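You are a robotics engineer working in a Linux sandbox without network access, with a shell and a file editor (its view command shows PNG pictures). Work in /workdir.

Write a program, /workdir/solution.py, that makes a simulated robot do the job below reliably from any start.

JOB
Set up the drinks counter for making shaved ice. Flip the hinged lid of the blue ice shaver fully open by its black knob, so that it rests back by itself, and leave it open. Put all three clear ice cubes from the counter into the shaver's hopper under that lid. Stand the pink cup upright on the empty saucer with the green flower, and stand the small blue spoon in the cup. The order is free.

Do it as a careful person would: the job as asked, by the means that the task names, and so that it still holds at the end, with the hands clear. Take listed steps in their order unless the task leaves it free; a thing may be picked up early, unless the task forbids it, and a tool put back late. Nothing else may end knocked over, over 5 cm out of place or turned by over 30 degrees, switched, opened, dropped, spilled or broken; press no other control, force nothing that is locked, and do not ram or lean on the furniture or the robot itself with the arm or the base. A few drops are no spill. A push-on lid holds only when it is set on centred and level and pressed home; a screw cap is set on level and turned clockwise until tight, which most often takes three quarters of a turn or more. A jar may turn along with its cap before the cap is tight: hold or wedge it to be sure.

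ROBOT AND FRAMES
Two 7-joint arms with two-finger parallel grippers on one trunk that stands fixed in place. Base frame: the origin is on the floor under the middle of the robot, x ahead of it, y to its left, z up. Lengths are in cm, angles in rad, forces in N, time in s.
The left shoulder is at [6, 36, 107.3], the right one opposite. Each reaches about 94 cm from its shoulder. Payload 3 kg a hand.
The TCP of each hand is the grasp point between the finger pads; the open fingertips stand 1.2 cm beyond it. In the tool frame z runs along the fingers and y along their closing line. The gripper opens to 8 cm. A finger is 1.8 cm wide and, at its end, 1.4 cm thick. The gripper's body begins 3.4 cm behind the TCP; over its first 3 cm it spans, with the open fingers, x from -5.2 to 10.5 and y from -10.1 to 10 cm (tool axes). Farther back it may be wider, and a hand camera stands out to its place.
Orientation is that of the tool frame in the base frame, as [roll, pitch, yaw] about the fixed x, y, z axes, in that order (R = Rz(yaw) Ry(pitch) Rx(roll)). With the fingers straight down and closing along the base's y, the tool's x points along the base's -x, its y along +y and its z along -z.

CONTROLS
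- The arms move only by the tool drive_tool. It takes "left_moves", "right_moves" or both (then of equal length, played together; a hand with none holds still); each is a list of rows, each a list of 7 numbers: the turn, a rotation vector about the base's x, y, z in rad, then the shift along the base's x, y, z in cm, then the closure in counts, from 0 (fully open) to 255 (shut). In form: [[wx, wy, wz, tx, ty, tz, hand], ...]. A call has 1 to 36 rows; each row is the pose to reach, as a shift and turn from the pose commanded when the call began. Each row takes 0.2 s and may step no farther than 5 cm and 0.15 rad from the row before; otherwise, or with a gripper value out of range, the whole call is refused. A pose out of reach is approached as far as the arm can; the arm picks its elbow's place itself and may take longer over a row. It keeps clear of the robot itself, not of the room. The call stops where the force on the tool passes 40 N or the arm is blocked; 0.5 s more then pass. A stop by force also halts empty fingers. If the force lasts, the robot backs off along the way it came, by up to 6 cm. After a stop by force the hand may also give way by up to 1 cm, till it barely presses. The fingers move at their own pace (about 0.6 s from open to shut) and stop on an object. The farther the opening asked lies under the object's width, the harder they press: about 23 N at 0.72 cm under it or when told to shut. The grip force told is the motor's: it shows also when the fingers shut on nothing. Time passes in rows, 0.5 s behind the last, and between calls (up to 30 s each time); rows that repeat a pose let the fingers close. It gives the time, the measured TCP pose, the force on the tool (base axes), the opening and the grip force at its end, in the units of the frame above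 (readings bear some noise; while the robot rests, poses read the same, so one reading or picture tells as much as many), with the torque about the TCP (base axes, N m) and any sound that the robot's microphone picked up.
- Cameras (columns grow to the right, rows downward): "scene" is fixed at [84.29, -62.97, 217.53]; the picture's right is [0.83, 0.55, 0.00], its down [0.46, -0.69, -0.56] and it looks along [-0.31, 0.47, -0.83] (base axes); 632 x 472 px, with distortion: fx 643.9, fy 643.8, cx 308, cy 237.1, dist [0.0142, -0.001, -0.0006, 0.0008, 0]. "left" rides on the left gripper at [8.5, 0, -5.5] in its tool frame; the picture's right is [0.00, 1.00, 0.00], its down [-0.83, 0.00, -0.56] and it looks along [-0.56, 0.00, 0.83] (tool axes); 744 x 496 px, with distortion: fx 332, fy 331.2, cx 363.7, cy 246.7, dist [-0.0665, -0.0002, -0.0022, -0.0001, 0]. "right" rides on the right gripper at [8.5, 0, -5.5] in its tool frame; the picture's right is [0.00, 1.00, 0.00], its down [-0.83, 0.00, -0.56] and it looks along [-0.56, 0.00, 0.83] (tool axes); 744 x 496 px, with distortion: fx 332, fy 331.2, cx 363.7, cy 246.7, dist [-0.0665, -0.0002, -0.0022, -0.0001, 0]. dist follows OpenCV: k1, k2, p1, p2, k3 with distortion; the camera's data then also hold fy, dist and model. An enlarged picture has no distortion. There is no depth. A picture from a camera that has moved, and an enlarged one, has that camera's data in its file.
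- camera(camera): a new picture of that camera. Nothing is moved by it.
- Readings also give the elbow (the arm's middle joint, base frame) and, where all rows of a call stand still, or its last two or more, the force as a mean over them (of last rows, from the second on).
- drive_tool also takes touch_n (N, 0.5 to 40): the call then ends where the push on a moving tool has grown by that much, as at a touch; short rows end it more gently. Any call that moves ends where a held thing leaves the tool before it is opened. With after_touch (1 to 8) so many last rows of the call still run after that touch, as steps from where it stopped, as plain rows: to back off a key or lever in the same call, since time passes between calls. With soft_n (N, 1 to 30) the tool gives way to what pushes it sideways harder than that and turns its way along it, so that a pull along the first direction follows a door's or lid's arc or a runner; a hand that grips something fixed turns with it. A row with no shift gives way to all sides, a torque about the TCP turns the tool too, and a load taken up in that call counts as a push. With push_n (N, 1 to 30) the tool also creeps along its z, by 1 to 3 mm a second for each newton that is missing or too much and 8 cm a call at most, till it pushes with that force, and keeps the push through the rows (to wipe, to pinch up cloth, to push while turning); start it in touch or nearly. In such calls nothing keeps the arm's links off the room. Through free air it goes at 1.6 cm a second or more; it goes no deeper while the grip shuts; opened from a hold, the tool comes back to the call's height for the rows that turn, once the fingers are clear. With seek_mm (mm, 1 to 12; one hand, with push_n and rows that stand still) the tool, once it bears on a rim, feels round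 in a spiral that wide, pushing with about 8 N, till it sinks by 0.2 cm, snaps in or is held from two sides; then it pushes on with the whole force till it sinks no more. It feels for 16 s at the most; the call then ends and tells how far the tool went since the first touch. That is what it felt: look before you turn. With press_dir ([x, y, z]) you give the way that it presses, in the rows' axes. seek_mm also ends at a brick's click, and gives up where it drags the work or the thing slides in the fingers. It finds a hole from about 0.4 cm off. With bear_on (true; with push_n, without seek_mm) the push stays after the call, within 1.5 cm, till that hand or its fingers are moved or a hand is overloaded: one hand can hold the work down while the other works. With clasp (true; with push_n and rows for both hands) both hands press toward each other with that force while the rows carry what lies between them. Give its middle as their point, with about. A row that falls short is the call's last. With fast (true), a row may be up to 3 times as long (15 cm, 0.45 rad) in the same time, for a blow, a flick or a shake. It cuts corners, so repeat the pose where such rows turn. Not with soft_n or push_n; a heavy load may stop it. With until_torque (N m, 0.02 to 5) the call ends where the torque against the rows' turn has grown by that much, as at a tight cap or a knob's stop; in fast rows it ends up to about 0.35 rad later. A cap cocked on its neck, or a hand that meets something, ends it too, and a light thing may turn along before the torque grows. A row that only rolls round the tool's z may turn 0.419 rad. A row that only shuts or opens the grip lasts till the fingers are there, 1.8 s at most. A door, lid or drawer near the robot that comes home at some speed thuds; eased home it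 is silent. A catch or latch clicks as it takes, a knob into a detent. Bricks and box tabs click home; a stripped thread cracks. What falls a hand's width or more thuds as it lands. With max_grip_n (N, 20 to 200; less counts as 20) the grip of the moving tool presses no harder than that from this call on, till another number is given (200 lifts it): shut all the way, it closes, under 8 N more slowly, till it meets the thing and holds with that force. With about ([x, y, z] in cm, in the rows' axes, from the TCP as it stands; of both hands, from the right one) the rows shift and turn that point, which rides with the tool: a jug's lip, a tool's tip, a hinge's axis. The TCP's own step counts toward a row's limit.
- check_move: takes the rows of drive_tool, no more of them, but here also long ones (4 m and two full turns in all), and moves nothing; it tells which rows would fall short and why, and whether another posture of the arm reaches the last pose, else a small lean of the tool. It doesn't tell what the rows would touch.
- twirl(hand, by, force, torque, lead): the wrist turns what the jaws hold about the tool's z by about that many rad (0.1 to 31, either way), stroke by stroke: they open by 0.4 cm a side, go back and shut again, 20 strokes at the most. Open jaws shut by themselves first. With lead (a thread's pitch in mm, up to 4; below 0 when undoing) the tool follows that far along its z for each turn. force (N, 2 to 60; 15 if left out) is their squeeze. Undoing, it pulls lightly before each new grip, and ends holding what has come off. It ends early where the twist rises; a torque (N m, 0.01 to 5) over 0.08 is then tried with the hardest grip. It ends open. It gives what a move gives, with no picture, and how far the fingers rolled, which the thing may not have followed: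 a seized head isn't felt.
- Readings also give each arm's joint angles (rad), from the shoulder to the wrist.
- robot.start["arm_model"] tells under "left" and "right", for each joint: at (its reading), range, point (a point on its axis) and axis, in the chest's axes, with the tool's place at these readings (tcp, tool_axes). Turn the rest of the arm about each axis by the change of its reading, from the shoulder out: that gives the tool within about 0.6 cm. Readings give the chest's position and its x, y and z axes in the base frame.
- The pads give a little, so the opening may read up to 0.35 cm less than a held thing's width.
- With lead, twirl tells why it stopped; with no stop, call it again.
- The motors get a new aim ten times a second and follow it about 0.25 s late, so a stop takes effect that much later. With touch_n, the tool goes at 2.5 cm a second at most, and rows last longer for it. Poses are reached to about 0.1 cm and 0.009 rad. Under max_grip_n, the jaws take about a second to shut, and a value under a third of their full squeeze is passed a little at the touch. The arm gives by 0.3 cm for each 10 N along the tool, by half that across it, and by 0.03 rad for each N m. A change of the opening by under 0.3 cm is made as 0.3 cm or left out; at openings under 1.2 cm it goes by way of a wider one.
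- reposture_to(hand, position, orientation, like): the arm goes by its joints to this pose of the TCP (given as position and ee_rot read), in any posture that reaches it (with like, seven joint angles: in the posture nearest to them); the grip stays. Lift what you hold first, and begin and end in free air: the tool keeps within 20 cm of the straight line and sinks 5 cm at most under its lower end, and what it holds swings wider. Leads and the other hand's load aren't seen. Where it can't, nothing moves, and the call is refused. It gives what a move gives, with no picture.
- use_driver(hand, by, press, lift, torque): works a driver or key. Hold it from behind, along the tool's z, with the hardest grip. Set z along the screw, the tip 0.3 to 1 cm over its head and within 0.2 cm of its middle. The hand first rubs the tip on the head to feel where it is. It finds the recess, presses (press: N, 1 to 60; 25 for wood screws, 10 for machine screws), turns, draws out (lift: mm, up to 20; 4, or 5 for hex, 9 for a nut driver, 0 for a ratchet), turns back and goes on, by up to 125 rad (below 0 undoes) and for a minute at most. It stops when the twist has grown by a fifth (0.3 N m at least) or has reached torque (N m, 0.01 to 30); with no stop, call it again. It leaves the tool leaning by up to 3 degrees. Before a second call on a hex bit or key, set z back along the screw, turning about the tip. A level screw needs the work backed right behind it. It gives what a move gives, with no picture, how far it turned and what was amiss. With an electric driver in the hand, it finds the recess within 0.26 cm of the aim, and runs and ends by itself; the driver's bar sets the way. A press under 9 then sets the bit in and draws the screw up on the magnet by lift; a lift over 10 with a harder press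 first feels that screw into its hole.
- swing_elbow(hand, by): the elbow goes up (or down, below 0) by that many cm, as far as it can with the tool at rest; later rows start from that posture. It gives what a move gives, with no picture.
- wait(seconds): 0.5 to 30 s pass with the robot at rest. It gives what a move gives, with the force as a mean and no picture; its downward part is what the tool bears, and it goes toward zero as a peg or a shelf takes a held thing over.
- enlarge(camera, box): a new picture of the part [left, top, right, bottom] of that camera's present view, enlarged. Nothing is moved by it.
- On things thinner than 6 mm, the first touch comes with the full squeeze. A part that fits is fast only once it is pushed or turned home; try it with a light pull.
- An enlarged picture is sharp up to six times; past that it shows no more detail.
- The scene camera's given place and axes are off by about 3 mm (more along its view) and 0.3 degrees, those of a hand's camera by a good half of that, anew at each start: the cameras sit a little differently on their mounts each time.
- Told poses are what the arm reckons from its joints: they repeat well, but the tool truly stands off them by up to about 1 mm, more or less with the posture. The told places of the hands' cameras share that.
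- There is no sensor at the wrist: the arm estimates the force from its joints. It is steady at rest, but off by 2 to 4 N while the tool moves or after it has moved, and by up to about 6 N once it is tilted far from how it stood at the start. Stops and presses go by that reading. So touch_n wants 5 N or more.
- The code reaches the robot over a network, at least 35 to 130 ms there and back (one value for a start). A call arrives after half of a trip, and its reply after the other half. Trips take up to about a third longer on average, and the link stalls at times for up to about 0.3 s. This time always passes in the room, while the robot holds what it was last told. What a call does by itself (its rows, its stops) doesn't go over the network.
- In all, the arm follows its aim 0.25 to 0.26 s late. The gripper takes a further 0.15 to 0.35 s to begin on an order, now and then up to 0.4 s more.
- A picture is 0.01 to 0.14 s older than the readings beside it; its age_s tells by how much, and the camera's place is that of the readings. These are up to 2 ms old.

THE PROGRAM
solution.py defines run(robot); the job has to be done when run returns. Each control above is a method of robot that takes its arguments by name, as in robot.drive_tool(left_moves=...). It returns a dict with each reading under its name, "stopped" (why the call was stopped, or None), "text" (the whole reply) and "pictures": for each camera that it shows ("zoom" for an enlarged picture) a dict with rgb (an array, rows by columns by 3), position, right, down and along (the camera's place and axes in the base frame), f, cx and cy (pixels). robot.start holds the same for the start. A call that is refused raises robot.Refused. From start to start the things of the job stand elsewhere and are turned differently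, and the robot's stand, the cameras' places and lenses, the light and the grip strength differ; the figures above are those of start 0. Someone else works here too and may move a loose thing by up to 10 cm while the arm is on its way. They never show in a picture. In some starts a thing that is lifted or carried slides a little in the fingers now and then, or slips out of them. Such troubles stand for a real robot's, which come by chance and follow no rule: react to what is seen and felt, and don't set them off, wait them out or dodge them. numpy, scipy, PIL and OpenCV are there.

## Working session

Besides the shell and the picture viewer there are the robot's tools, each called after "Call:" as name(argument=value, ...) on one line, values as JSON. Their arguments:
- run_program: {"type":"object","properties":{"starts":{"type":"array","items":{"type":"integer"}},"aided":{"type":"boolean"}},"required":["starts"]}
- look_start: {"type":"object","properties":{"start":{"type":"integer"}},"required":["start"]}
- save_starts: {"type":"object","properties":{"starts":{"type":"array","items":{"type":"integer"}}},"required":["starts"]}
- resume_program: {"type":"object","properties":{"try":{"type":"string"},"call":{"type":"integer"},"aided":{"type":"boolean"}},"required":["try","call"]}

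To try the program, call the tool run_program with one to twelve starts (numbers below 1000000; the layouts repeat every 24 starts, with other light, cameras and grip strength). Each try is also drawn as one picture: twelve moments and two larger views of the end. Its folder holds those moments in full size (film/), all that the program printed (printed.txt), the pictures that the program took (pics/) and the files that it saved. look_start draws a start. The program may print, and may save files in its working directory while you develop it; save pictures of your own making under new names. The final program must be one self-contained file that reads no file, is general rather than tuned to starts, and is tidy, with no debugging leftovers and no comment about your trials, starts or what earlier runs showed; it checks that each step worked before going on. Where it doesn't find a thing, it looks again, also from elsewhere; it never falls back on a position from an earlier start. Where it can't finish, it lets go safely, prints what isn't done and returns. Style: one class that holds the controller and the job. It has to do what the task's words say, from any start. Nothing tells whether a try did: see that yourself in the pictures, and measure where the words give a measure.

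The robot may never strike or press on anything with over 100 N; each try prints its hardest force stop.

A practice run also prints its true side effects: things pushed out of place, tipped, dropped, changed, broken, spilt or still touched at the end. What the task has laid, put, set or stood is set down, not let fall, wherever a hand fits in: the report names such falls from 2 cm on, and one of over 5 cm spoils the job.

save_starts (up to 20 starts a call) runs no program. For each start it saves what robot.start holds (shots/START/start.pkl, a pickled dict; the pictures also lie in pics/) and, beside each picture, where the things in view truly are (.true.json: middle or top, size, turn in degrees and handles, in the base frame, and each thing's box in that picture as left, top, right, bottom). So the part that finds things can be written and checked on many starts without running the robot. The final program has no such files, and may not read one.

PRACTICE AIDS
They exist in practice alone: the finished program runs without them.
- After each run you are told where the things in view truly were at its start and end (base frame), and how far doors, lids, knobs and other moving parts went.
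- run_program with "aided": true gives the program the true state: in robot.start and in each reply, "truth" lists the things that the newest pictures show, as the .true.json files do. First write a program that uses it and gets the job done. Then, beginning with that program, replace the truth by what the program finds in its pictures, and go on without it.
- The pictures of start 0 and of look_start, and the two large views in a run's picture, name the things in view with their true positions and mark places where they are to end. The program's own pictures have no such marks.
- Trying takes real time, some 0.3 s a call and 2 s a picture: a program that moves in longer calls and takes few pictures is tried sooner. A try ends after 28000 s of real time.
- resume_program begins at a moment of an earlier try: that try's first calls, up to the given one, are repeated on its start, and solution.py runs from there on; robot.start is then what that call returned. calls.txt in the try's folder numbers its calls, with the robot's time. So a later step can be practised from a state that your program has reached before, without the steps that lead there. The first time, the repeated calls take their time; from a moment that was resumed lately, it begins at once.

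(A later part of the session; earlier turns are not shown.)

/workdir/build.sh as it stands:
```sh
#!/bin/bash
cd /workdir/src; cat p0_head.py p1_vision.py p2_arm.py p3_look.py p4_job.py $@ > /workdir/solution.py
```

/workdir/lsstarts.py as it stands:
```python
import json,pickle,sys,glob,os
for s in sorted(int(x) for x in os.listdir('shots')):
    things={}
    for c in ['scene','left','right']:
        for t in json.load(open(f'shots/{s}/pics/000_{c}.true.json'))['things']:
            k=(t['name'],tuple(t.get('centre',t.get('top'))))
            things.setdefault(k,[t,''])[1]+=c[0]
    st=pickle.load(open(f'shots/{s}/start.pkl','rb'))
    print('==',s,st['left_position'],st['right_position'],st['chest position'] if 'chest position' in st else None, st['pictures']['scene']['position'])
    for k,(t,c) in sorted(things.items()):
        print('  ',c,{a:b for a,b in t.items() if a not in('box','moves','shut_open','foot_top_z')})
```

```bash
cd /workdir && python3 lsstarts.py | cut -c1-260; ./build.sh aided.py; python3 fake.py 0 2>&1 | cut -c1-160 | head -70
```

```text
== 0 [38.88, 13.16, 143.12] [35.58, -20.51, 146.3] [0.01, 0.01, 107.31] [ 84.29 -62.97 217.53]
   slr {'name': 'enamel spoon', 'centre': [37.3, -8.2, 90.2], 'size': [14.1, 2.8, 0.4], 'yaw': 38.0, 'tilt': 0}
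   slr {'name': 'ice cube', 'centre': [34.2, 15.9, 91.3], 'size': [2.8, 2.8, 2.6], 'yaw': 2.0, 'tilt': 0}
   slr {'name': 'ice cube', 'centre': [35.1, 10.2, 91.3], 'size': [2.8, 2.8, 2.6], 'yaw': 40.0, 'tilt': 0}
   slr {'name': 'ice cube', 'centre': [56.7, 13.6, 91.3], 'size': [2.8, 2.8, 2.6], 'yaw': 16.0, 'tilt': 0}
   slr {'name': 'ice shaver crank', 'centre': [60.0, -18.5, 114.4], 'handles': [[60.0, -20.2, 116.5]], 'axis': [0.0, 1.0, 0.0], 'pivot': [60.0, -14.2, 108.0], 'now': 0.0}
   slr {'name': 'ice shaver lid', 'centre': [59.8, -8.0, 116.5], 'handles': [[57.0, -8.0, 118.6]], 'axis': [0.0, 1.0, 0.0], 'pivot': [65.7, -8.0, 116.4], 'now': -0.0}
   slr {'name': 'sundae cup', 'top': [54.6, -24.4, 90.4], 'size': [4.6, 4.6], 'yaw': -172.0}
   slr {'name': 'sundae cup', 'centre': [54.6, -24.4, 93.3], 'size': [10.0, 9.5, 6.6], 'yaw': -172.0, 'tilt': 0}
   slr {'name': 'talavera saucer', 'centre': [48.5, 30.0, 91.0], 'size': [17.0, 17.0, 2.0], 'yaw': 112.0, 'tilt': 0}
== 1 [38.25, 15.06, 143.99] [38.84, -13.38, 140.6] [0.01, -0.0, 107.29] [  5.94  91.27 201.1 ]
   slr {'name': 'enamel spoon', 'centre': [44.7, 3.4, 90.2], 'size': [14.1, 2.8, 0.4], 'yaw': -50.0, 'tilt': 0}
   slr {'name': 'ice cube', 'centre': [39.8, 15.8, 91.3], 'size': [2.8, 2.8, 2.6], 'yaw': 167.0, 'tilt': 0}
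   slr {'name': 'ice cube', 'centre': [60.2, 17.4, 91.3], 'size': [2.8, 2.8, 2.6], 'yaw': 169.0, 'tilt': 0}
   slr {'name': 'ice cube', 'centre': [85.1, 14.1, 91.3], 'size': [2.8, 2.8, 2.6], 'yaw': -109.0, 'tilt': 0}
   slr {'name': 'ice shaver crank', 'centre': [74.7, -13.5, 114.4], 'handles': [[74.7, -15.2, 116.5]], 'axis': [0.0, 1.0, 0.0], 'pivot': [74.7, -9.2, 108.0], 'now': -0.0}
   slr {'name': 'ice shaver hopper', 'top': [74.7, -3.0, 110.4], 'size': [9.6, 9.6], 'yaw': -90.0}
   slr {'name': 'ice shaver lid', 'centre': [74.5, -3.0, 116.5], 'handles': [[71.7, -3.0, 118.6]], 'axis': [0.0, 1.0, 0.0], 'pivot': [80.4, -3.0, 116.4], 'now': -0.0}
   slr {'name': 'sundae cup', 'top': [40.7, -17.5, 90.4], 'size': [4.6, 4.6], 'yaw': 25.0}
   slr {'name': 'sundae cup', 'centre': [40.7, -17.5, 93.3], 'size': [10.0, 9.5, 6.6], 'yaw': 25.0, 'tilt': 0}
   slr {'name': 'talavera saucer', 'centre': [44.8, 27.9, 91.0], 'size': [17.0, 17.0, 2.0], 'yaw': 176.0, 'tilt': 0}
== 2 [36.67, 18.47, 145.55] [31.99, -10.22, 144.24] [-0.0, -0.02, 107.29] [ 46.47 -52.69 191.75]
   slr {'name': 'enamel spoon', 'centre': [49.9, -3.9, 90.2], 'size': [14.1, 2.8, 0.4], 'yaw': 70.0, 'tilt': 0}
   slr {'name': 'ice cube', 'centre': [37.0, 2.2, 91.3], 'size': [2.8, 2.8, 2.6], 'yaw': -101.0, 'tilt': 0}
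   slr {'name': 'ice cube', 'centre': [56.5, 32.9, 91.3], 'size': [2.8, 2.8, 2.6], 'yaw': -123.0, 'tilt': 0}
   slr {'name': 'ice cube', 'centre': [66.5, 19.6, 91.3], 'size': [2.8, 2.8, 2.6], 'yaw': 33.0, 'tilt': 0}
   slr {'name': 'ice shaver hopper', 'top': [69.7, -8.0, 110.4], 'size': [9.6, 9.6], 'yaw': -90.0}
   slr {'name': 'ice shaver lid', 'centre': [69.5, -8.0, 116.5], 'handles': [[66.7, -8.0, 118.6]], 'axis': [0.0, 1.0, 0.0], 'pivot': [75.4, -8.0, 116.4], 'now': -0.0}
   slr {'name': 'sundae cup', 'top': [38.6, -23.7, 90.4], 'size': [4.6, 4.6], 'yaw': -171.0}
   slr {'name': 'sundae cup', 'centre': [38.6, -23.7, 93.3], 'size': [10.0, 9.5, 6.6], 'yaw': -171.0, 'tilt': 0}
   slr {'name': 'talavera saucer', 'centre': [43.7, 27.3, 91.0], 'size': [17.0, 17.0, 2.0], 'yaw': 7.0, 'tilt': 0}
== 3 [48.05, 21.99, 138.13] [38.73, -13.57, 141.21] [-0.0, -0.01, 107.31] [ 61.37 -53.23 182.55]
   slr {'name': 'enamel spoon', 'centre': [38.0, -8.2, 90.2], 'size': [14.1, 2.8, 0.4], 'yaw': -160.0, 'tilt': 0}
   slr {'name': 'ice cube', 'centre': [38.3, 2.4, 91.3], 'size': [2.8, 2.8, 2.6], 'yaw': 173.0, 'tilt': 0}
   slr {'name': 'ice cube', 'centre': [64.8, 12.4, 91.3], 'size': [2.8, 2.8, 2.6], 'yaw': 14.0, 'tilt': 0}
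   slr {'name': 'ice cube', 'centre': [69.6, 20.2, 91.3], 'size': [2.8, 2.8, 2.6], 'yaw': -85.0, 'tilt': 0}
   slr {'name': 'ice shaver crank', 'centre': [74.3, -13.5, 114.4], 'handles': [[74.3, -15.1, 116.5]], 'axis': [0.0, 1.0, 0.0], 'pivot': [74.3, -9.2, 108.0], 'now': -0.0}
   slr {'name': 'ice shaver hopper', 'top': [74.3, -3.0, 110.4], 'size': [9.6, 9.6], 'yaw': -90.0}
   slr {'name': 'ice shaver lid', 'centre': [74.1, -3.0, 116.5], 'handles': [[71.3, -3.0, 118.6]], 'axis': [0.0, 1.0, 0.0], 'pivot': [80.0, -3.0, 116.4], 'now': -0.0}
   slr {'name': 'sundae cup', 'top': [55.6, -4.5, 90.4], 'size': [4.6, 4.6], 'yaw': 69.0}
   slr {'name': 'sundae cup', 'centre': [55.6, -4.5, 93.3], 'size': [10.0, 9.5, 6.6], 'yaw': 69.0, 'tilt': 0}
   slr {'name': 'talavera saucer', 'centre': [44.3, 24.0, 91.0], 'size': [17.0, 17.0, 2.0], 'yaw': -101.0, 'tilt': 0}
== 4 [31.08, 12.55, 144.92] [36.93, -17.91, 145.57] [0.0, 0.01, 107.32] [ 56.16 -58.77 184.69]
   slr {'name': 'enamel spoon', 'centre': [41.4, -0.2, 90.2], 'size': [14.1, 2.8, 0.4], 'yaw': -124.0, 'tilt': 0}
   slr {'name': 'ice cube', 'centre': [51.3, -2.8, 91.3], 'size': [2.8, 2.8, 2.6], 'yaw': 20.0, 'tilt': 0}
   slr {'name': 'ice cube', 'centre': [52.2, 9.0, 91.3], 'size': [2.8, 2.8, 2.6], 'yaw': -105.0, 'tilt': 0}
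   slr {'name': 'ice cube', 'centre': [81.4, 9.0, 91.3], 'size': [2.8, 2.8, 2.6], 'yaw': -17.0, 'tilt': 0}
   slr {'name': 'ice shaver crank', 'centre': [65.0, -18.5, 114.4], 'handles': [[65.0, -20.2, 116.5]], 'axis': [0.0, 1.0, 0.0], 'pivot': [65.0, -14.2, 108.0], 'now': 0.0}
   slr {'name': 'ice shaver hopper', 'top': [65.0, -8.0, 110.4], 'size': [9.6, 9.6], 'yaw': -90.0}
   slr {'name': 'ice shaver lid', 'centre': [64.8, -8.0, 116.5], 'handles': [[62.0, -8.0, 118.6]], 'axis': [0.0, 1.0, 0.0], 'pivot': [70.7, -8.0, 116.4], 'now': -0.0}
   slr {'name': 'sundae cup', 'top': [42.9, -23.8, 90.4], 'size': [4.6, 4.6], 'yaw': 132.0}
   slr {'name': 'sundae cup', 'centre': [42.9, -23.8, 93.3], 'size': [10.0, 9.5, 6.6], 'yaw': 132.0, 'tilt': 0}
   slr {'name': 'talavera saucer', 'centre': [53.5, 30.0, 91.0], 'size': [17.0, 17.0, 2.0], 'yaw': 112.0, 'tilt': 0}
== 5 [44.92, 18.18, 139.3] [35.14, -21.14, 147.0] [-0.01, 0.0, 107.29] [ 70.27  59.74 179.25]
   slr {'name': 'enamel spoon', 'centre': [38.2, 4.2, 90.2], 'size': [14.1, 2.8, 0.4], 'yaw': 166.0, 'tilt': 0}
   slr {'name': 'ice cube', 'centre': [50.3, -0.7, 91.3], 'size': [2.8, 2.8, 2.6], 'yaw': 26.0, 'tilt': 0}
   slr {'name': 'ice cube', 'centre': [58.9, 3.4, 91.3], 'size': [2.8, 2.8, 2.6], 'yaw': 64.0, 'tilt': 0}
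   slr {'name': 'ice cube', 'centre': [63.0, 12.5, 91.3], 'size': [2.8, 2.8, 2.6], 'yaw': 85.0, 'tilt': 0}
   slr {'name': 'ice shaver crank', 'centre': [55.0, -23.5, 114.4], 'handles': [[55.0, -25.2, 116.5]], 'axis': [0.0, 1.0, 0.0], 'pivot': [55.0, -19.2, 108.0], 'now': 0.0}
   slr {'name': 'ice shaver hopper', 'top': [55.0, -13.0, 110.4], 'size': [9.6, 9.6], 'yaw': -90.0}
   slr {'name': 'ice shaver lid', 'centre': [54.8, -13.0, 116.5], 'handles': [[52.0, -13.0, 118.6]], 'axis': [0.0, 1.0, 0.0], 'pivot': [60.7, -13.0, 116.4], 'now': -0.0}
   slr {'name': 'rotary grater', 'centre': [57.5, 25.0, 102.7], 'size': [14.0, 17.0, 25.5], 'yaw': -90.0, 'tilt': 0}
   slr {'name': 'rotary grater crank', 'centre': [65.9, 25.0, 110.9], 'handles': [[67.4, 25.0, 113.0]], 'axis': [-1.0, 0.0, 0.0], 'pivot': [62.2, 25.0, 105.5], 'now': 0.0}
   slr {'name': 'sundae cup', 'top': [32.3, -25.1, 90.4], 'size': [4.6, 4.6], 'yaw': -4.0}
   slr {'name': 'sundae cup', 'centre': [32.3, -25.1, 93.3], 'size': [10.0, 9.5, 6.6], 'yaw': -4.0, 'tilt': 0}
   slr {'name': 'talavera saucer', 'centre': [43.5, 25.0, 91.0], 'size': [17.0, 17.0, 2.0], 'yaw': 112.0, 'tilt': 0}
== 6 [39.42, 11.47, 141.11] [36.99, -17.97, 143.51] [-0.01, 0.0, 107.28] [-10.09 -84.06 180.74]
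   slr {'name': 'enamel spoon', 'centre': [43.4, -13.7, 90.2], 'size': [14.1, 2.8, 0.4], 'yaw': -177.0, 'tilt': 0}
   slr {'name': 'ice cube', 'centre': [48.1, 6.7, 91.3], 'size': [2.8, 2.8, 2.6], 'yaw': -63.0, 'tilt': 0}
   slr {'name': 'ice cube', 'centre': [53.6, 15.6, 91.3], 'size': [2.8, 2.8, 2.6], 'yaw': -176.0, 'tilt': 0}
   slr {'name': 'ice cube', 'centre': [65.2, 13.7, 91.3], 'size': [2.8, 2.8, 2.6], 'yaw': 141.0, 'tilt': 0}
   slr {'name': 'ice shaver crank', 'centre': [65.0, -18.5, 114.4], 'handles': [[65.0, -20.2, 116.5]], 'axis': [0.0, 1.0, 0.0], 'pivot': [65.0, -14.2, 108.0], 'now': 0.0}
   slr {'name': 'ice shaver lid', 'centre': [64.8, -8.0, 116.5], 'handles': [[62.0, -8.0, 118.6]], 'axis': [0.0, 1.0, 0.0], 'pivot': [70.7, -8.0, 116.4], 'now': -0.0}
   slr {'name': 'sundae cup', 'top': [57.7, -23.6, 90.4], 'size': [4.6, 4.6], 'yaw': 89.0}
   slr {'name': 'sundae cup', 'centre': [57.7, -23.6, 93.3], 'size': [10.0, 9.5, 6.6], 'yaw': 89.0, 'tilt': 0}
   slr {'name': 'talavera saucer', 'centre': [53.5, 30.0, 91.0], 'size': [17.0, 17.0, 2.0], 'yaw': 112.0, 'tilt': 0}
== 7 [31.84, 10.63, 144.22] [41.16, -25.66, 138.56] [-0.01, 0.01, 107.29] [ 44.51  94.67 209.76]
   slr {'name': 'enamel spoon', 'centre': [37.1, -9.5, 90.2], 'size': [14.1, 2.8, 0.4], 'yaw': -7.0, 'tilt': 0}
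   slr {'name': 'ice cube', 'centre': [37.4, 6.8, 91.3], 'size': [2.8, 2.8, 2.6], 'yaw': -127.0, 'tilt': 0}
   slr {'name': 'ice cube', 'centre': [45.3, 13.3, 91.3], 'size': [2.8, 2.8, 2.6], 'yaw': -72.0, 'tilt': 0}
   slr {'name': 'ice cube', 'centre': [64.3, 7.3, 91.3], 'size': [2.8, 2.8, 2.6], 'yaw': -89.0, 'tilt': 0}
   slr {'name': 'ice shaver crank', 'centre': [60.0, -18.5, 114.4], 'handles': [[60.0, -20.2, 116.5]], 'axis': [0.0, 1.0, 0.0], 'pivot': [60.0, -14.2, 108.0], 'now': 0.0}
   slr {'name': 'ice shaver hopper', 'top': [60.0, -8.0, 110.4], 'size': [9.6, 9.6], 'yaw': -90.0}
   slr {'name': 'ice shaver lid', 'centre': [59.8, -8.0, 116.5], 'handles': [[57.0, -8.0, 118.6]], 'axis': [0.0, 1.0, 0.0], 'pivot': [65.7, -8.0, 116.4], 'now': -0.0}
   slr {'name': 'sundae cup', 'top': [48.0, -25.1, 90.4], 'size': [4.6, 4.6], 'yaw': -18.0}
   slr {'name': 'sundae cup', 'centre': [48.0, -25.1, 93.3], 'size': [10.0, 9.5, 6.6], 'yaw': -18.0, 'tilt': 0}
   slr {'name': 'talavera saucer', 'centre': [41.5, 29.1, 91.0], 'size': [17.0, 17.0, 2.0], 'yaw': 165.0, 'tilt': 0}
== 8 [44.34, 19.65, 139.46] [37.26, -17.23, 142.67] [0.01, -0.0, 107.28] [ 61.56 -53.59 191.99]
   slr {'name': 'enamel spoon', 'centre': [65.3, -20.0, 90.2], 'size': [14.1, 2.8, 0.4], 'yaw': -130.0, 'tilt': 0}
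   slr {'name': 'ice cube', 'centre': [40.8, 16.5, 91.3], 'size': [2.8, 2.8, 2.6], 'yaw': -68.0, 'tilt': 0}
   slr {'name': 'ice cube', 'centre': [53.9, 6.4, 91.3], 'size': [2.8, 2.8, 2.6], 'yaw': 178.0, 'tilt': 0}
   slr {'name': 'ice cube', 'centre': [78.8, 23.8, 91.3], 'size': [2.8, 2.8, 2.6], 'yaw': 36.0, 'tilt': 0}
   slr {'name': 'ice shaver crank', 'centre': [68.6, -13.5, 114.4], 'handles': [[68.6, -15.2, 116.5]], 'axis': [0.0, 1.0, 0.0], 'pivot': [68.6, -9.2, 108.0], 'now': -0.0}
   slr {'name': 'ice shaver lid', 'centre': [68.4, -3.0, 116.5], 'handles': [[65.6, -3.0, 118.6]], 'axis': [0.0, 1.0, 0.0], 'pivot': [74.3, -3.0, 116.4], 'now': -0.0}
   slr {'name': 'sundae cup', 'top': [52.1, -18.4, 90.4], 'size': [4.6, 4.6], 'yaw': -85.0}
   slr {'name': 'sundae cup', 'centre': [52.1, -18.4, 93.3], 'size': [10.0, 9.5, 6.6], 'yaw': -85.0, 'tilt': 0}
   slr {'name': 'talavera saucer', 'centre': [47.4, 33.0, 91.0], 'size': [17.0, 17.0, 2.0], 'yaw': -120.0, 'tilt': 0}
== 9 [50.23, 21.1, 135.64] [44.3, -19.79, 142.08] [0.02, -0.01, 107.3] [ 62.86 -51.42 186.57]
   slr {'name': 'enamel spoon', 'centre': [40.2, -6.1, 90.2], 'size': [14.1, 2.8, 0.4], 'yaw': -169.0, 'tilt': 0}
   slr {'name': 'ice cube', 'centre': [43.4, 15.1, 91.3], 'size': [2.8, 2.8, 2.6], 'yaw': -28.0, 'tilt': 0}
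   slr {'name': 'ice cube', 'centre': [45.7, 7.5, 91.3], 'size': [2.8, 2.8, 2.6], 'yaw': -114.0, 'tilt': 0}
   slr {'name': 'ice cube', 'centre': [60.6, 14.0, 91.3], 'size': [2.8, 2.8, 2.6], 'yaw': 126.0, 'tilt': 0}
   slr {'name': 'ice shaver crank', 'centre': [60.0, -18.5, 114.4], 'handles': [[60.0, -20.2, 116.5]], 'axis': [0.0, 1.0, 0.0], 'pivot': [60.0, -14.2, 108.0], 'now': 0.0}
   slr {'name': 'ice shaver hopper', 'top': [60.0, -8.0, 110.4], 'size': [9.6, 9.6], 'yaw': -90.0}
   slr {'name': 'ice shaver lid', 'centre': [59.8, -8.0, 116.5], 'handles': [[57.0, -8.0, 118.6]], 'axis': [0.0, 1.0, 0.0], 'pivot': [65.7, -8.0, 116.4], 'now': -0.0}
   slr {'name': 'rotary grater', 'centre': [62.5, 30.0, 102.7], 'size': [14.0, 17.0, 25.5], 'yaw': -90.0, 'tilt': 0}
   slr {'name': 'rotary grater crank', 'centre': [70.9, 30.0, 110.9], 'handles': [[72.4, 30.0, 113.0]], 'axis': [-1.0, 0.0, 0.0], 'pivot': [67.2, 30.0, 105.5], 'now': 0.0}
   slr {'name': 'sundae cup', 'top': [41.5, -22.8, 90.4], 'size': [4.6, 4.6], 'yaw': 70.0}
   slr {'name': 'sundae cup', 'centre': [41.5, -22.8, 93.3], 'size': [10.0, 9.5, 6.6], 'yaw': 70.0, 'tilt': 0}
   slr {'name': 'talavera saucer', 'centre': [48.5, 30.0, 91.0], 'size': [17.0, 17.0, 2.0], 'yaw': 112.0, 'tilt': 0}
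== 10 [45.62, 16.51, 137.83] [40.22, -27.09, 145.32] [0.0, -0.01, 107.29] [ 72.92  51.08 188.99]
   slr {'name': 'enamel spoon', 'centre': [36.2, -17.8, 90.2], 'size': [14.1, 2.8, 0.4], 'yaw': 68.0, 'tilt': 0}
   slr {'name': 'ice cube', 'centre': [37.2, 2.7, 91.3], 'size': [2.8, 2.8, 2.6], 'yaw': 44.0, 'tilt': 0}
   slr {'name': 'ice cube', 'centre': [57.8, 8.5, 91.3], 'size': [2.8, 2.8, 2.6], 'yaw': -88.0, 'tilt': 0}
   slr {'name': 'ice cube', 'centre': [70.2, 9.0, 91.3], 'size': [2.8, 2.8, 2.6], 'yaw': -111.0, 'tilt': 0}
   slr {'name': 'ice shaver crank', 'centre': [60.0, -23.5, 114.4], 'handles': [[60.0, -25.2, 116.5]], 'axis': [0.0, 1.0, 0.0], 'pivot': [60.0, -19.2, 108.0], 'now': 0.0}
   slr {'name': 'ice shaver lid', 'centre': [59.8, -13.0, 116.5], 'handles': [[57.0, -13.0, 118.6]], 'axis': [0.0, 1.0, 0.0], 'pivot': [65.7, -13.0, 116.4], 'now': -0.0}
   slr {'name': 'rotary grater', 'centre': [62.5, 25.0, 102.7], 'size': [14.0, 17.0, 25.5], 'yaw': -90.0, 'tilt': 0}
   slr {'name': 'rotary grater crank', 'centre': [70.9, 25.0, 110.9], 'handles': [[72.4, 25.0, 113.0]], 'axis': [-1.0, 0.0, 0.0], 'pivot': [67.2, 25.0, 105.5], 'now': 0.0}
   slr {'name': 'sundae cup', 'top': [47.0, -31.2, 90.4], 'size': [4.6, 4.6], 'yaw': -172.0}
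   slr {'name': 'sundae cup', 'centre': [47.0, -31.2, 93.3], 'size': [10.0, 9.5, 6.6], 'yaw': -172.0, 'tilt': 0}
   slr {'name': 'talavera saucer', 'centre': [40.1, 22.3, 91.0], 'size': [17.0, 17.0, 2.0], 'yaw': -151.0, 'tilt': 0}
== 11 [40.41, 7.2, 139.13] [38.88, -29.04, 143.21] [0.01, 0.0, 107.29] [ 57.07 -73.16 170.73]
   slr {'name': 'enamel spoon', 'centre': [42.3, -15.9, 90.2], 'size': [14.1, 2.8, 0.4], 'yaw': 6.0, 'tilt': 0}
   slr {'name': 'ice cube', 'centre': [45.9, -1.8, 91.3], 'size': [2.8, 2.8, 2.6], 'yaw': -141.0, 'tilt': 0}
   slr {'name': 'ice cube', 'centre': [50.2, -10.5, 91.3], 'size': [2.8, 2.8, 2.6], 'yaw': 34.0, 'tilt': 0}
   slr {'name': 'ice cube', 'centre': [54.9, 6.8, 91.3], 'size': [2.8, 2.8, 2.6], 'yaw': 110.0, 'tilt': 0}
< truncated lines 128-158 >
...amel spoon', 'centre': [39.1, 11.3, 90.2], 'size': [14.1, 2.8, 0.4], 'yaw': -173.0, 'tilt': 0}
   slr {'name': 'ice cube', 'centre': [35.4, 19.8, 91.3], 'size': [2.8, 2.8, 2.6], 'yaw': -49.0, 'tilt': 0}
   slr {'name': 'ice cube', 'centre': [54.8, 20.5, 91.3], 'size': [2.8, 2.8, 2.6], 'yaw': -96.0, 'tilt': 0}
   slr {'name': 'ice cube', 'centre': [64.6, 9.7, 91.3], 'size': [2.8, 2.8, 2.6], 'yaw': -141.0, 'tilt': 0}
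   slr {'name': 'ice shaver crank', 'centre': [55.0, -13.5, 114.4], 'handles': [[55.0, -15.2, 116.5]], 'axis': [0.0, 1.0, 0.0], 'pivot': [55.0, -9.2, 108.0], 'now': 0.0}
   slr {'name': 'ice shaver hopper', 'top': [55.0, -3.0, 110.4], 'size': [9.6, 9.6], 'yaw': -90.0}
   slr {'name': 'ice shaver lid', 'centre': [54.8, -3.0, 116.5], 'handles': [[52.0, -3.0, 118.6]], 'axis': [0.0, 1.0, 0.0], 'pivot': [60.7, -3.0, 116.4], 'now': -0.0}
   slr {'name': 'sundae cup', 'top': [51.6, -18.9, 90.4], 'size': [4.6, 4.6], 'yaw': 172.0}
   slr {'name': 'sundae cup', 'centre': [51.6, -18.9, 93.3], 'size': [10.0, 9.5, 6.6], 'yaw': 172.0, 'tilt': 0}
   slr {'name': 'talavera saucer', 'centre': [43.5, 35.0, 91.0], 'size': [17.0, 17.0, 2.0], 'yaw': 112.0, 'tilt': 0}
== 15 [47.62, 9.4, 135.8] [35.04, -21.5, 145.73] [-0.0, 0.01, 107.29] [ 46.39 -80.26 175.32]
   slr {'name': 'enamel spoon', 'centre': [39.1, -33.1, 90.2], 'size': [14.1, 2.8, 0.4], 'yaw': 68.0, 'tilt': 0}
   slr {'name': 'ice cube', 'centre': [26.0, 11.3, 91.3], 'size': [2.8, 2.8, 2.6], 'yaw': 88.0, 'tilt': 0}
   slr {'name': 'ice cube', 'centre': [26.4, 2.1, 91.3], 'size': [2.8, 2.8, 2.6], 'yaw': 126.0, 'tilt': 0}
   slr {'name': 'ice cube', 'centre': [53.8, 4.4, 91.3], 'size': [2.8, 2.8, 2.6], 'yaw': -140.0, 'tilt': 0}
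   slr {'name': 'ice shaver crank', 'centre': [63.5, -28.5, 114.4], 'handles': [[63.5, -30.2, 116.5]], 'axis': [0.0, 1.0, 0.0], 'pivot': [63.5, -24.2, 108.0], 'now': -0.0}
   slr {'name': 'ice shaver hopper', 'top': [63.5, -18.0, 110.4], 'size': [9.6, 9.6], 'yaw': -90.0}
   slr {'name': 'ice shaver lid', 'centre': [63.3, -18.0, 116.5], 'handles': [[60.5, -18.0, 118.6]], 'axis': [0.0, 1.0, 0.0], 'pivot': [69.2, -18.0, 116.4], 'now': -0.0}
   slr {'name': 'rotary grater', 'centre': [66.0, 20.0, 102.7], 'size': [14.0, 17.0, 25.5], 'yaw': -90.0, 'tilt': 0}
   slr {'name': 'rotary grater crank', 'centre': [74.4, 20.0, 110.9], 'handles': [[75.9, 20.0, 113.0]], 'axis': [-1.0, 0.0, 0.0], 'pivot': [70.7, 20.0, 105.5], 'now': 0.0}
   slr {'name': 'street window left first slat', 'centre': [87.3, 16.9, 144.6], 'axis': [0.0, -1.0, 0.0], 'pivot': [87.3, 47.0, 144.6], 'now': 0.0}
   slr {'name': 'sundae cup', 'top': [36.9, -9.2, 90.4], 'size': [4.6, 4.6], 'yaw': 172.0}
   slr {'name': 'sundae cup', 'centre': [36.9, -9.2, 93.3], 'size': [10.0, 9.5, 6.6], 'yaw': 172.0, 'tilt': 0}
   slr {'name': 'talavera saucer', 'centre': [41.5, 18.1, 91.0], 'size': [17.0, 17.0, 2.0], 'yaw': 169.0, 'tilt': 0}
== 16 [29.03, 16.91, 147.23] [30.64, -13.84, 146.51] [-0.01, -0.0, 107.28] [ 10.49 109.45 192.1 ]
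   slr {'name': 'enamel spoon', 'centre': [33.0, -4.9, 90.2], 'size': [14.1, 2.8, 0.4], 'yaw': 0.0, 'tilt': 0}
   slr {'name': 'ice cube', 'centre': [51.4, 17.1, 91.3], 'size': [2.8, 2.8, 2.6], 'yaw': 11.0, 'tilt': 0}
   slr {'name': 'ice cube', 'centre': [55.0, -3.8, 91.3], 'size': [2.8, 2.8, 2.6], 'yaw': -95.0, 'tilt': 0}
   slr {'name': 'ice cube', 'centre': [71.0, 17.8, 91.3], 'size': [2.8, 2.8, 2.6], 'yaw': 42.0, 'tilt': 0}
   slr {'name': 'ice shaver hopper', 'top': [68.2, -3.0, 110.4], 'size': [9.6, 9.6], 'yaw': -90.0}
   slr {'name': 'ice shaver lid', 'centre': [68.0, -3.0, 116.5], 'handles': [[65.2, -3.0, 118.6]], 'axis': [0.0, 1.0, 0.0], 'pivot': [73.9, -3.0, 116.4], 'now': -0.0}
   slr {'name': 'sundae cup', 'top': [47.4, -13.7, 90.4], 'size': [4.6, 4.6], 'yaw': -92.0}
   slr {'name': 'sundae cup', 'centre': [47.4, -13.7, 93.3], 'size': [10.0, 9.5, 6.6], 'yaw': -92.0, 'tilt': 0}
   slr {'name': 'talavera saucer', 'centre': [40.1, 33.1, 91.0], 'size': [17.0, 17.0, 2.0], 'yaw': 69.0, 'tilt': 0}
== 17 [36.61, 18.56, 145.77] [45.23, -17.43, 138.95] [0.01, -0.01, 107.29] [ 66.25 -75.75 214.84]
   slr {'name': 'enamel spoon', 'centre': [45.7, 2.6, 90.2], 'size': [14.1, 2.8, 0.4], 'yaw': 151.0, 'tilt': 0}
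   slr {'name': 'ice cube', 'centre': [44.7, 10.1, 91.3], 'size': [2.8, 2.8, 2.6], 'yaw': -85.0, 'tilt': 0}
   slr {'name': 'ice cube', 'centre': [46.3, 15.6, 91.3], 'size': [2.8, 2.8, 2.6], 'yaw': -172.0, 'tilt': 0}
   slr {'name': 'ice cube', 'centre': [82.3, 9.6, 91.3], 'size': [2.8, 2.8, 2.6], 'yaw': 131.0, 'tilt': 0}
   slr {'name': 'ice shaver', 'centre': [65.0, -8.0, 103.0], 'size': [18.0, 20.0, 26.0], 'yaw': -90.0, 'tilt': 0}
   slr {'name': 'ice shaver crank', 'centre': [65.0, -18.5, 114.4], 'handles': [[65.0, -20.2, 116.5]], 'axis': [0.0, 1.0, 0.0], 'pivot': [65.0, -14.2, 108.0], 'now': 0.0}
   slr {'name': 'ice shaver lid', 'centre': [64.8, -8.0, 116.5], 'handles': [[62.0, -8.0, 118.6]], 'axis': [0.0, 1.0, 0.0], 'pivot': [70.7, -8.0, 116.4], 'now': -0.0}
   slr {'name': 'sundae cup', 'top': [45.9, -22.2, 90.4], 'size': [4.6, 4.6], 'yaw': 46.0}
   slr {'name': 'sundae cup', 'centre': [45.9, -22.2, 93.3], 'size': [10.0, 9.5, 6.6], 'yaw': 46.0, 'tilt': 0}
   slr {'name': 'talavera saucer', 'centre': [53.5, 30.0, 91.0], 'size': [17.0, 17.0, 2.0], 'yaw': 112.0, 'tilt': 0}
== 18 [46.05, 15.26, 138.7] [30.03, -15.17, 146.91] [0.0, -0.01, 107.29] [ 15.81 -69.6  166.34]
   slr {'name': 'enamel spoon', 'centre': [43.7, -19.7, 90.2], 'size': [14.1, 2.8, 0.4], 'yaw': -91.0, 'tilt': 0}
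   slr {'name': 'ice cube', 'centre': [31.2, -2.9, 91.3], 'size': [2.8, 2.8, 2.6], 'yaw': -8.0, 'tilt': 0}
   slr {'name': 'ice cube', 'centre': [58.3, 10.6, 91.3], 'size': [2.8, 2.8, 2.6], 'yaw': 143.0, 'tilt': 0}
   slr {'name': 'ice cube', 'centre': [71.9, 11.9, 91.3], 'size': [2.8, 2.8, 2.6], 'yaw': -166.0, 'tilt': 0}
   slr {'name': 'ice shaver lid', 'centre': [69.2, -8.0, 116.5], 'handles': [[66.4, -8.0, 118.6]], 'axis': [0.0, 1.0, 0.0], 'pivot': [75.1, -8.0, 116.4], 'now': -0.0}
   slr {'name': 'sundae cup', 'top': [51.8, -24.7, 90.4], 'size': [4.6, 4.6], 'yaw': 81.0}
   slr {'name': 'sundae cup', 'centre': [51.8, -24.7, 93.3], 'size': [10.0, 9.5, 6.6], 'yaw': 81.0, 'tilt': 0}
   slr {'name': 'talavera saucer', 'centre': [43.3, 18.9, 91.0], 'size': [17.0, 17.0, 2.0], 'yaw': 146.0, 'tilt': 0}
== 19 [39.78, 10.15, 138.56] [30.11, -14.84, 147.74] [0.0, -0.0, 107.31] [ 35.56 -53.29 191.28]
   slr {'name': 'enamel spoon', 'centre': [39.7, -5.6, 90.2], 'size': [14.1, 2.8, 0.4], 'yaw': 70.0, 'tilt': 0}
   slr {'name': 'ice cube', 'centre': [42.0, 8.1, 91.3], 'size': [2.8, 2.8, 2.6], 'yaw': 19.0, 'tilt': 0}
   slr {'name': 'ice cube', 'centre': [47.4, -7.8, 91.3], 'size': [2.8, 2.8, 2.6], 'yaw': 4.0, 'tilt': 0}
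   slr {'name': 'ice cube', 'centre': [56.6, 1.6, 91.3], 'size': [2.8, 2.8, 2.6], 'yaw': -90.0, 'tilt': 0}
   slr {'name': 'ice shaver hopper', 'top': [65.0, -13.0, 110.4], 'size': [9.6, 9.6], 'yaw': -90.0}
   slr {'name': 'ice shaver lid', 'centre': [64.8, -13.0, 116.5], 'handles': [[62.0, -13.0, 118.6]], 'axis': [0.0, 1.0, 0.0], 'pivot': [70.7, -13.0, 116.4], 'now': -0.0}
   slr {'name': 'sundae cup', 'top': [42.2, -25.9, 90.4], 'size': [4.6, 4.6], 'yaw': 51.0}
   slr {'name': 'sundae cup', 'centre': [42.2, -25.9, 93.3], 'size': [10.0, 9.5, 6.6], 'yaw': 51.0, 'tilt': 0}
   slr {'name': 'talavera saucer', 'centre': [43.8, 25.5, 91.0], 'size': [17.0, 17.0, 2.0], 'yaw': 85.0, 'tilt': 0}
== 20 [32.81, 7.13, 145.6] [39.69, -27.89, 144.08] [0.0, -0.01, 107.29] [ 53.52  73.6  169.31]
   slr {'name': 'enamel spoon', 'centre': [35.3, -14.9, 90.2], 'size': [14.1, 2.8, 0.4], 'yaw': 17.0, 'tilt': 0}
   slr {'name': 'ice cube', 'centre': [29.0, -6.7, 91.3], 'size': [2.8, 2.8, 2.6], 'yaw': 168.0, 'tilt': 0}
   slr {'name': 'ice cube', 'centre': [38.9, -7.9, 91.3], 'size': [2.8, 2.8, 2.6], 'yaw': -47.0, 'tilt': 0}
   slr {'name': 'ice cube', 'centre': [48.9, -0.9, 91.3], 'size': [2.8, 2.8, 2.6], 'yaw': -78.0, 'tilt': 0}
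   slr {'name': 'ice shaver crank', 'centre': [55.0, -23.5, 114.4], 'handles': [[55.0, -25.1, 116.5]], 'axis': [0.0, 1.0, 0.0], 'pivot': [55.0, -19.2, 108.0], 'now': 0.0}
   slr {'name': 'ice shaver lid', 'centre': [54.8, -13.0, 116.5], 'handles': [[52.0, -13.0, 118.6]], 'axis': [0.0, 1.0, 0.0], 'pivot': [60.7, -13.0, 116.4], 'now': -0.0}
   slr {'name': 'sundae cup', 'top': [40.3, -30.1, 90.4], 'size': [4.6, 4.6], 'yaw': 127.0}
   slr {'name': 'sundae cup', 'centre': [40.3, -30.1, 93.3], 'size': [10.0, 9.5, 6.6], 'yaw': 127.0, 'tilt': 0}
   slr {'name': 'talavera saucer', 'centre': [43.5, 25.0, 91.0], 'size': [17.0, 17.0, 2.0], 'yaw': 113.0, 'tilt': 0}
== 21 [39.53, 11.14, 140.12] [29.68, -15.83, 146.54] [0.01, -0.02, 107.29] [ 48.25 -78.61 163.02]
   slr {'name': 'enamel spoon', 'centre': [57.3, -11.8, 90.2], 'size': [14.1, 2.8, 0.4], 'yaw': -89.0, 'tilt': 0}
   slr {'name': 'ice cube', 'centre': [53.5, 3.2, 91.3], 'size': [2.8, 2.8, 2.6], 'yaw': 131.0, 'tilt': 0}
   slr {'name': 'ice cube', 'centre': [70.5, -0.3, 91.3], 'size': [2.8, 2.8, 2.6], 'yaw': 57.0, 'tilt': 0}
   slr {'name': 'ice cube', 'centre': [70.5, 11.9, 91.3], 'size': [2.8, 2.8, 2.6], 'yaw': -113.0, 'tilt': 0}
   slr {'name': 'ice shaver hopper', 'top': [78.8, -13.0, 110.4], 'size': [9.6, 9.6], 'yaw': -90.0}
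   slr {'name': 'ice shaver lid', 'centre': [78.6, -13.0, 116.5], 'handles': [[75.8, -13.0, 118.6]], 'axis': [0.0, 1.0, 0.0], 'pivot': [84.5, -13.0, 116.4], 'now': -0.0}
   slr {'name': 'sundae cup', 'top': [54.7, -27.5, 90.4], 'size': [4.6, 4.6], 'yaw': -2.0}
   slr {'name': 'sundae cup', 'centre': [54.7, -27.5, 93.3], 'size': [10.0, 9.5, 6.6], 'yaw': -2.0, 'tilt': 0}
   slr {'name': 'talavera saucer', 'centre': [55.6, 19.7, 91.0], 'size': [17.0, 17.0, 2.0], 'yaw': 71.0, 'tilt': 0}
== 22 [44.81, 18.54, 140.1] [44.19, -20.12, 138.54] [0.0, -0.0, 107.29] [ 26.41 -71.41 164.3 ]
   slr {'name': 'enamel spoon', 'centre': [63.5, -15.9, 90.2], 'size': [14.1, 2.8, 0.4], 'yaw': -75.0, 'tilt': 0}
   slr {'name': 'ice cube', 'centre': [52.2, 11.4, 91.3], 'size': [2.8, 2.8, 2.6], 'yaw': 117.0, 'tilt': 0}
   slr {'name': 'ice cube', 'centre': [52.6, 3.3, 91.3], 'size': [2.8, 2.8, 2.6], 'yaw': -116.0, 'tilt': 0}
   slr {'name': 'ice cube', 'centre': [81.0, 13.9, 91.3], 'size': [2.8, 2.8, 2.6], 'yaw': 116.0, 'tilt': 0}
   slr {'name': 'ice shaver crank', 'centre': [78.0, -23.5, 114.4], 'handles': [[78.0, -25.2, 116.5]], 'axis': [0.0, 1.0, 0.0], 'pivot': [78.0, -19.2, 108.0], 'now': -0.0}
   slr {'name': 'ice shaver hopper', 'top': [78.0, -13.0, 110.4], 'size': [9.6, 9.6], 'yaw': -90.0}
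   slr {'name': 'ice shaver lid', 'centre': [77.8, -13.0, 116.5], 'handles': [[75.0, -13.0, 118.6]], 'axis': [0.0, 1.0, 0.0], 'pivot': [83.7, -13.0, 116.4], 'now': -0.0}
   slr {'name': 'sundae cup', 'top': [45.6, -15.7, 90.4], 'size': [4.6, 4.6], 'yaw': -101.0}
   slr {'name': 'sundae cup', 'centre': [45.6, -15.7, 93.3], 'size': [10.0, 9.5, 6.6], 'yaw': -101.0, 'tilt': 0}
   slr {'name': 'talavera saucer', 'centre': [66.4, 25.0, 91.0], 'size': [17.0, 17.0, 2.0], 'yaw': 112.0, 'tilt': 0}
== 23 [46.03, 15.34, 139.44] [45.73, -16.18, 139.97] [0.0, 0.01, 107.3] [ 54.58 -69.26 167.13]
   slr {'name': 'enamel spoon', 'centre': [48.6, -4.3, 90.2], 'size': [14.1, 2.8, 0.4], 'yaw': -156.0, 'tilt': 0}
   slr {'name': 'ice cube', 'centre': [30.8, 7.3, 91.3], 'size': [2.8, 2.8, 2.6], 'yaw': 48.0, 'tilt': 0}
   slr {'name': 'ice cube', 'centre': [37.3, 5.5, 91.3], 'size': [2.8, 2.8, 2.6], 'yaw': -23.0, 'tilt': 0}
   slr {'name': 'ice cube', 'centre': [43.5, 5.8, 91.3], 'size': [2.8, 2.8, 2.6], 'yaw': -61.0, 'tilt': 0}
   slr {'name': 'ice shaver crank', 'centre': [68.9, -13.5, 114.4], 'handles': [[68.9, -15.2, 116.5]], 'axis': [0.0, 1.0, 0.0], 'pivot': [68.9, -9.2, 108.0], 'now': -0.0}
   slr {'name': 'ice shaver hopper', 'top': [68.9, -3.0, 110.4], 'size': [9.6, 9.6], 'yaw': -90.0}
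   slr {'name': 'ice shaver lid', 'centre': [68.7, -3.0, 116.5], 'handles': [[65.9, -3.0, 118.6]], 'axis': [0.0, 1.0, 0.0], 'pivot': [74.6, -3.0, 116.4], 'now': -0.0}
   slr {'name': 'sundae cup', 'top': [48.3, -19.6, 90.4], 'size': [4.6, 4.6], 'yaw': -157.0}
   slr {'name': 'sundae cup', 'centre': [48.3, -19.6, 93.3], 'size': [10.0, 9.5, 6.6], 'yaw': -157.0, 'tilt': 0}
   slr {'name': 'talavera saucer', 'centre': [47.2, 31.1, 91.0], 'size': [17.0, 17.0, 2.0], 'yaw': 168.0, 'tilt': 0}
===== 0
STEP survey 0.0
STEP open_lid 9.7
  lid -0.0
   choose plan_swing ('left', 'right') 10346 0.9s ('right', 0.82, [0.5, -0.1, -0.0, 1.9, 0.1, 1.2, -0.4])
  swing to 110
   route right 2 0.0s
  lid 109.90837703904204
STEP load_ice 33.7
  release left 1.5
  release right 1.0
   route right 2 0.0s
  release right 1.5
   route right 3 0.1s
  hopper [array([ 0.2,  0.2, 21.7])]
STEP load_ice 52.8
  release left 1.0
  release right 1.5
   route right 2 0.0s
  release right 1.25
   route right 2 0.0s
  hopper [array([ 0.2,  0.2, 21.7]), array([-2.3, -0.4, 21.7])]
STEP load_ice 72.7
  release left 2.0
  release right 1.5
   route right 2 0.0s
  release right 1.75
   route right 2 0.0s
  hopper [array([ 0.2,  0.2, 21.7]), array([-2.3, -0.4, 21.7]), array([ 1.8, -0.6, 21.7])]
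STEP set_cup 89.7
   choose plan_cup_grasp ('left', 'right') 5832 2.4s ('right', 52.74, [0.1, -0.2, -0.0, 2.5, 0.3, 0.8, 0.2])
   route right 4 0.0s
   choose plan_cup_grasp ('left', 'right') 5832 2.2s ('right', 52.48, [0.1, -0.2, -0.0, 2.5, 0.3, 0.8, 0.2])
  cup held [48.5 30.  97.3] [([48.5, 30.0, 97.3], 0)]
   route right 2 0.1s
STEP stand_spoon 117.9
   choose plan_spoon_grasp ['left'] 1 0.0s None
   choose plan_spoon_grasp ['right'] 1 0.0s None
   choose plan_spoon_grasp ['right'] 1 0.0s None
   choose plan_stand ['left'] 36 0.0s None
   choose plan_stand ['left'] 36 0.0s None
   choose plan_stand ['left'] 36 0.0s None
   choose plan_stand ['right'] 36 0.0s None
   choose plan_stand ['left'] 36 0.0s None
   choose plan_stand ['left'] 36 0.0s None
   choose plan_stand ['right'] 36 0.0s None
   choose plan_stand ['right'] 36 0.0s None
   choose plan_stand ['left'] 36 0.0s None
   choose plan_stand ['right'] 36 0.0s None
   choose plan_stand ['left'] 36 0.0s None
   choose plan_stand ['right'] 36 0.0s None
   choose plan_stand ['right'] 36 0.0s None
   choose plan_stand ['left'] 36 0.0s None
   route left 3 0.0s
   choose plan_spoon_grasp ['left'] 1 0.0s None
   choose plan_spoon_grasp ['right'] 1 0.0s None
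   choose plan_spoon_grasp ['right'] 1 0.0s None
   choose plan_stand ['left'] 36 0.0s None
   choose plan_stand ['left'] 36 0.0s None
   choose plan_stand ['left'] 36 0.0s None
   choose plan_stand ['right'] 36 0.0s None
   choose plan_stand ['left'] 36 0.0s None
Setback: the fingers did not close on the spoon.
STEP stand_spoon 132.9
   choose plan_spoon_grasp ['left'] 1 0.0s None
   choose plan_spoon_grasp ['right'] 1 0.0s None
   choose plan_spoon_grasp ['right'] 1 0.0s None
   choose plan_stand ['left'] 36 0.0s None
   choose plan_stand ['left'] 36 0.0s None
   choose plan_stand ['left'] 36 0.0s None
```

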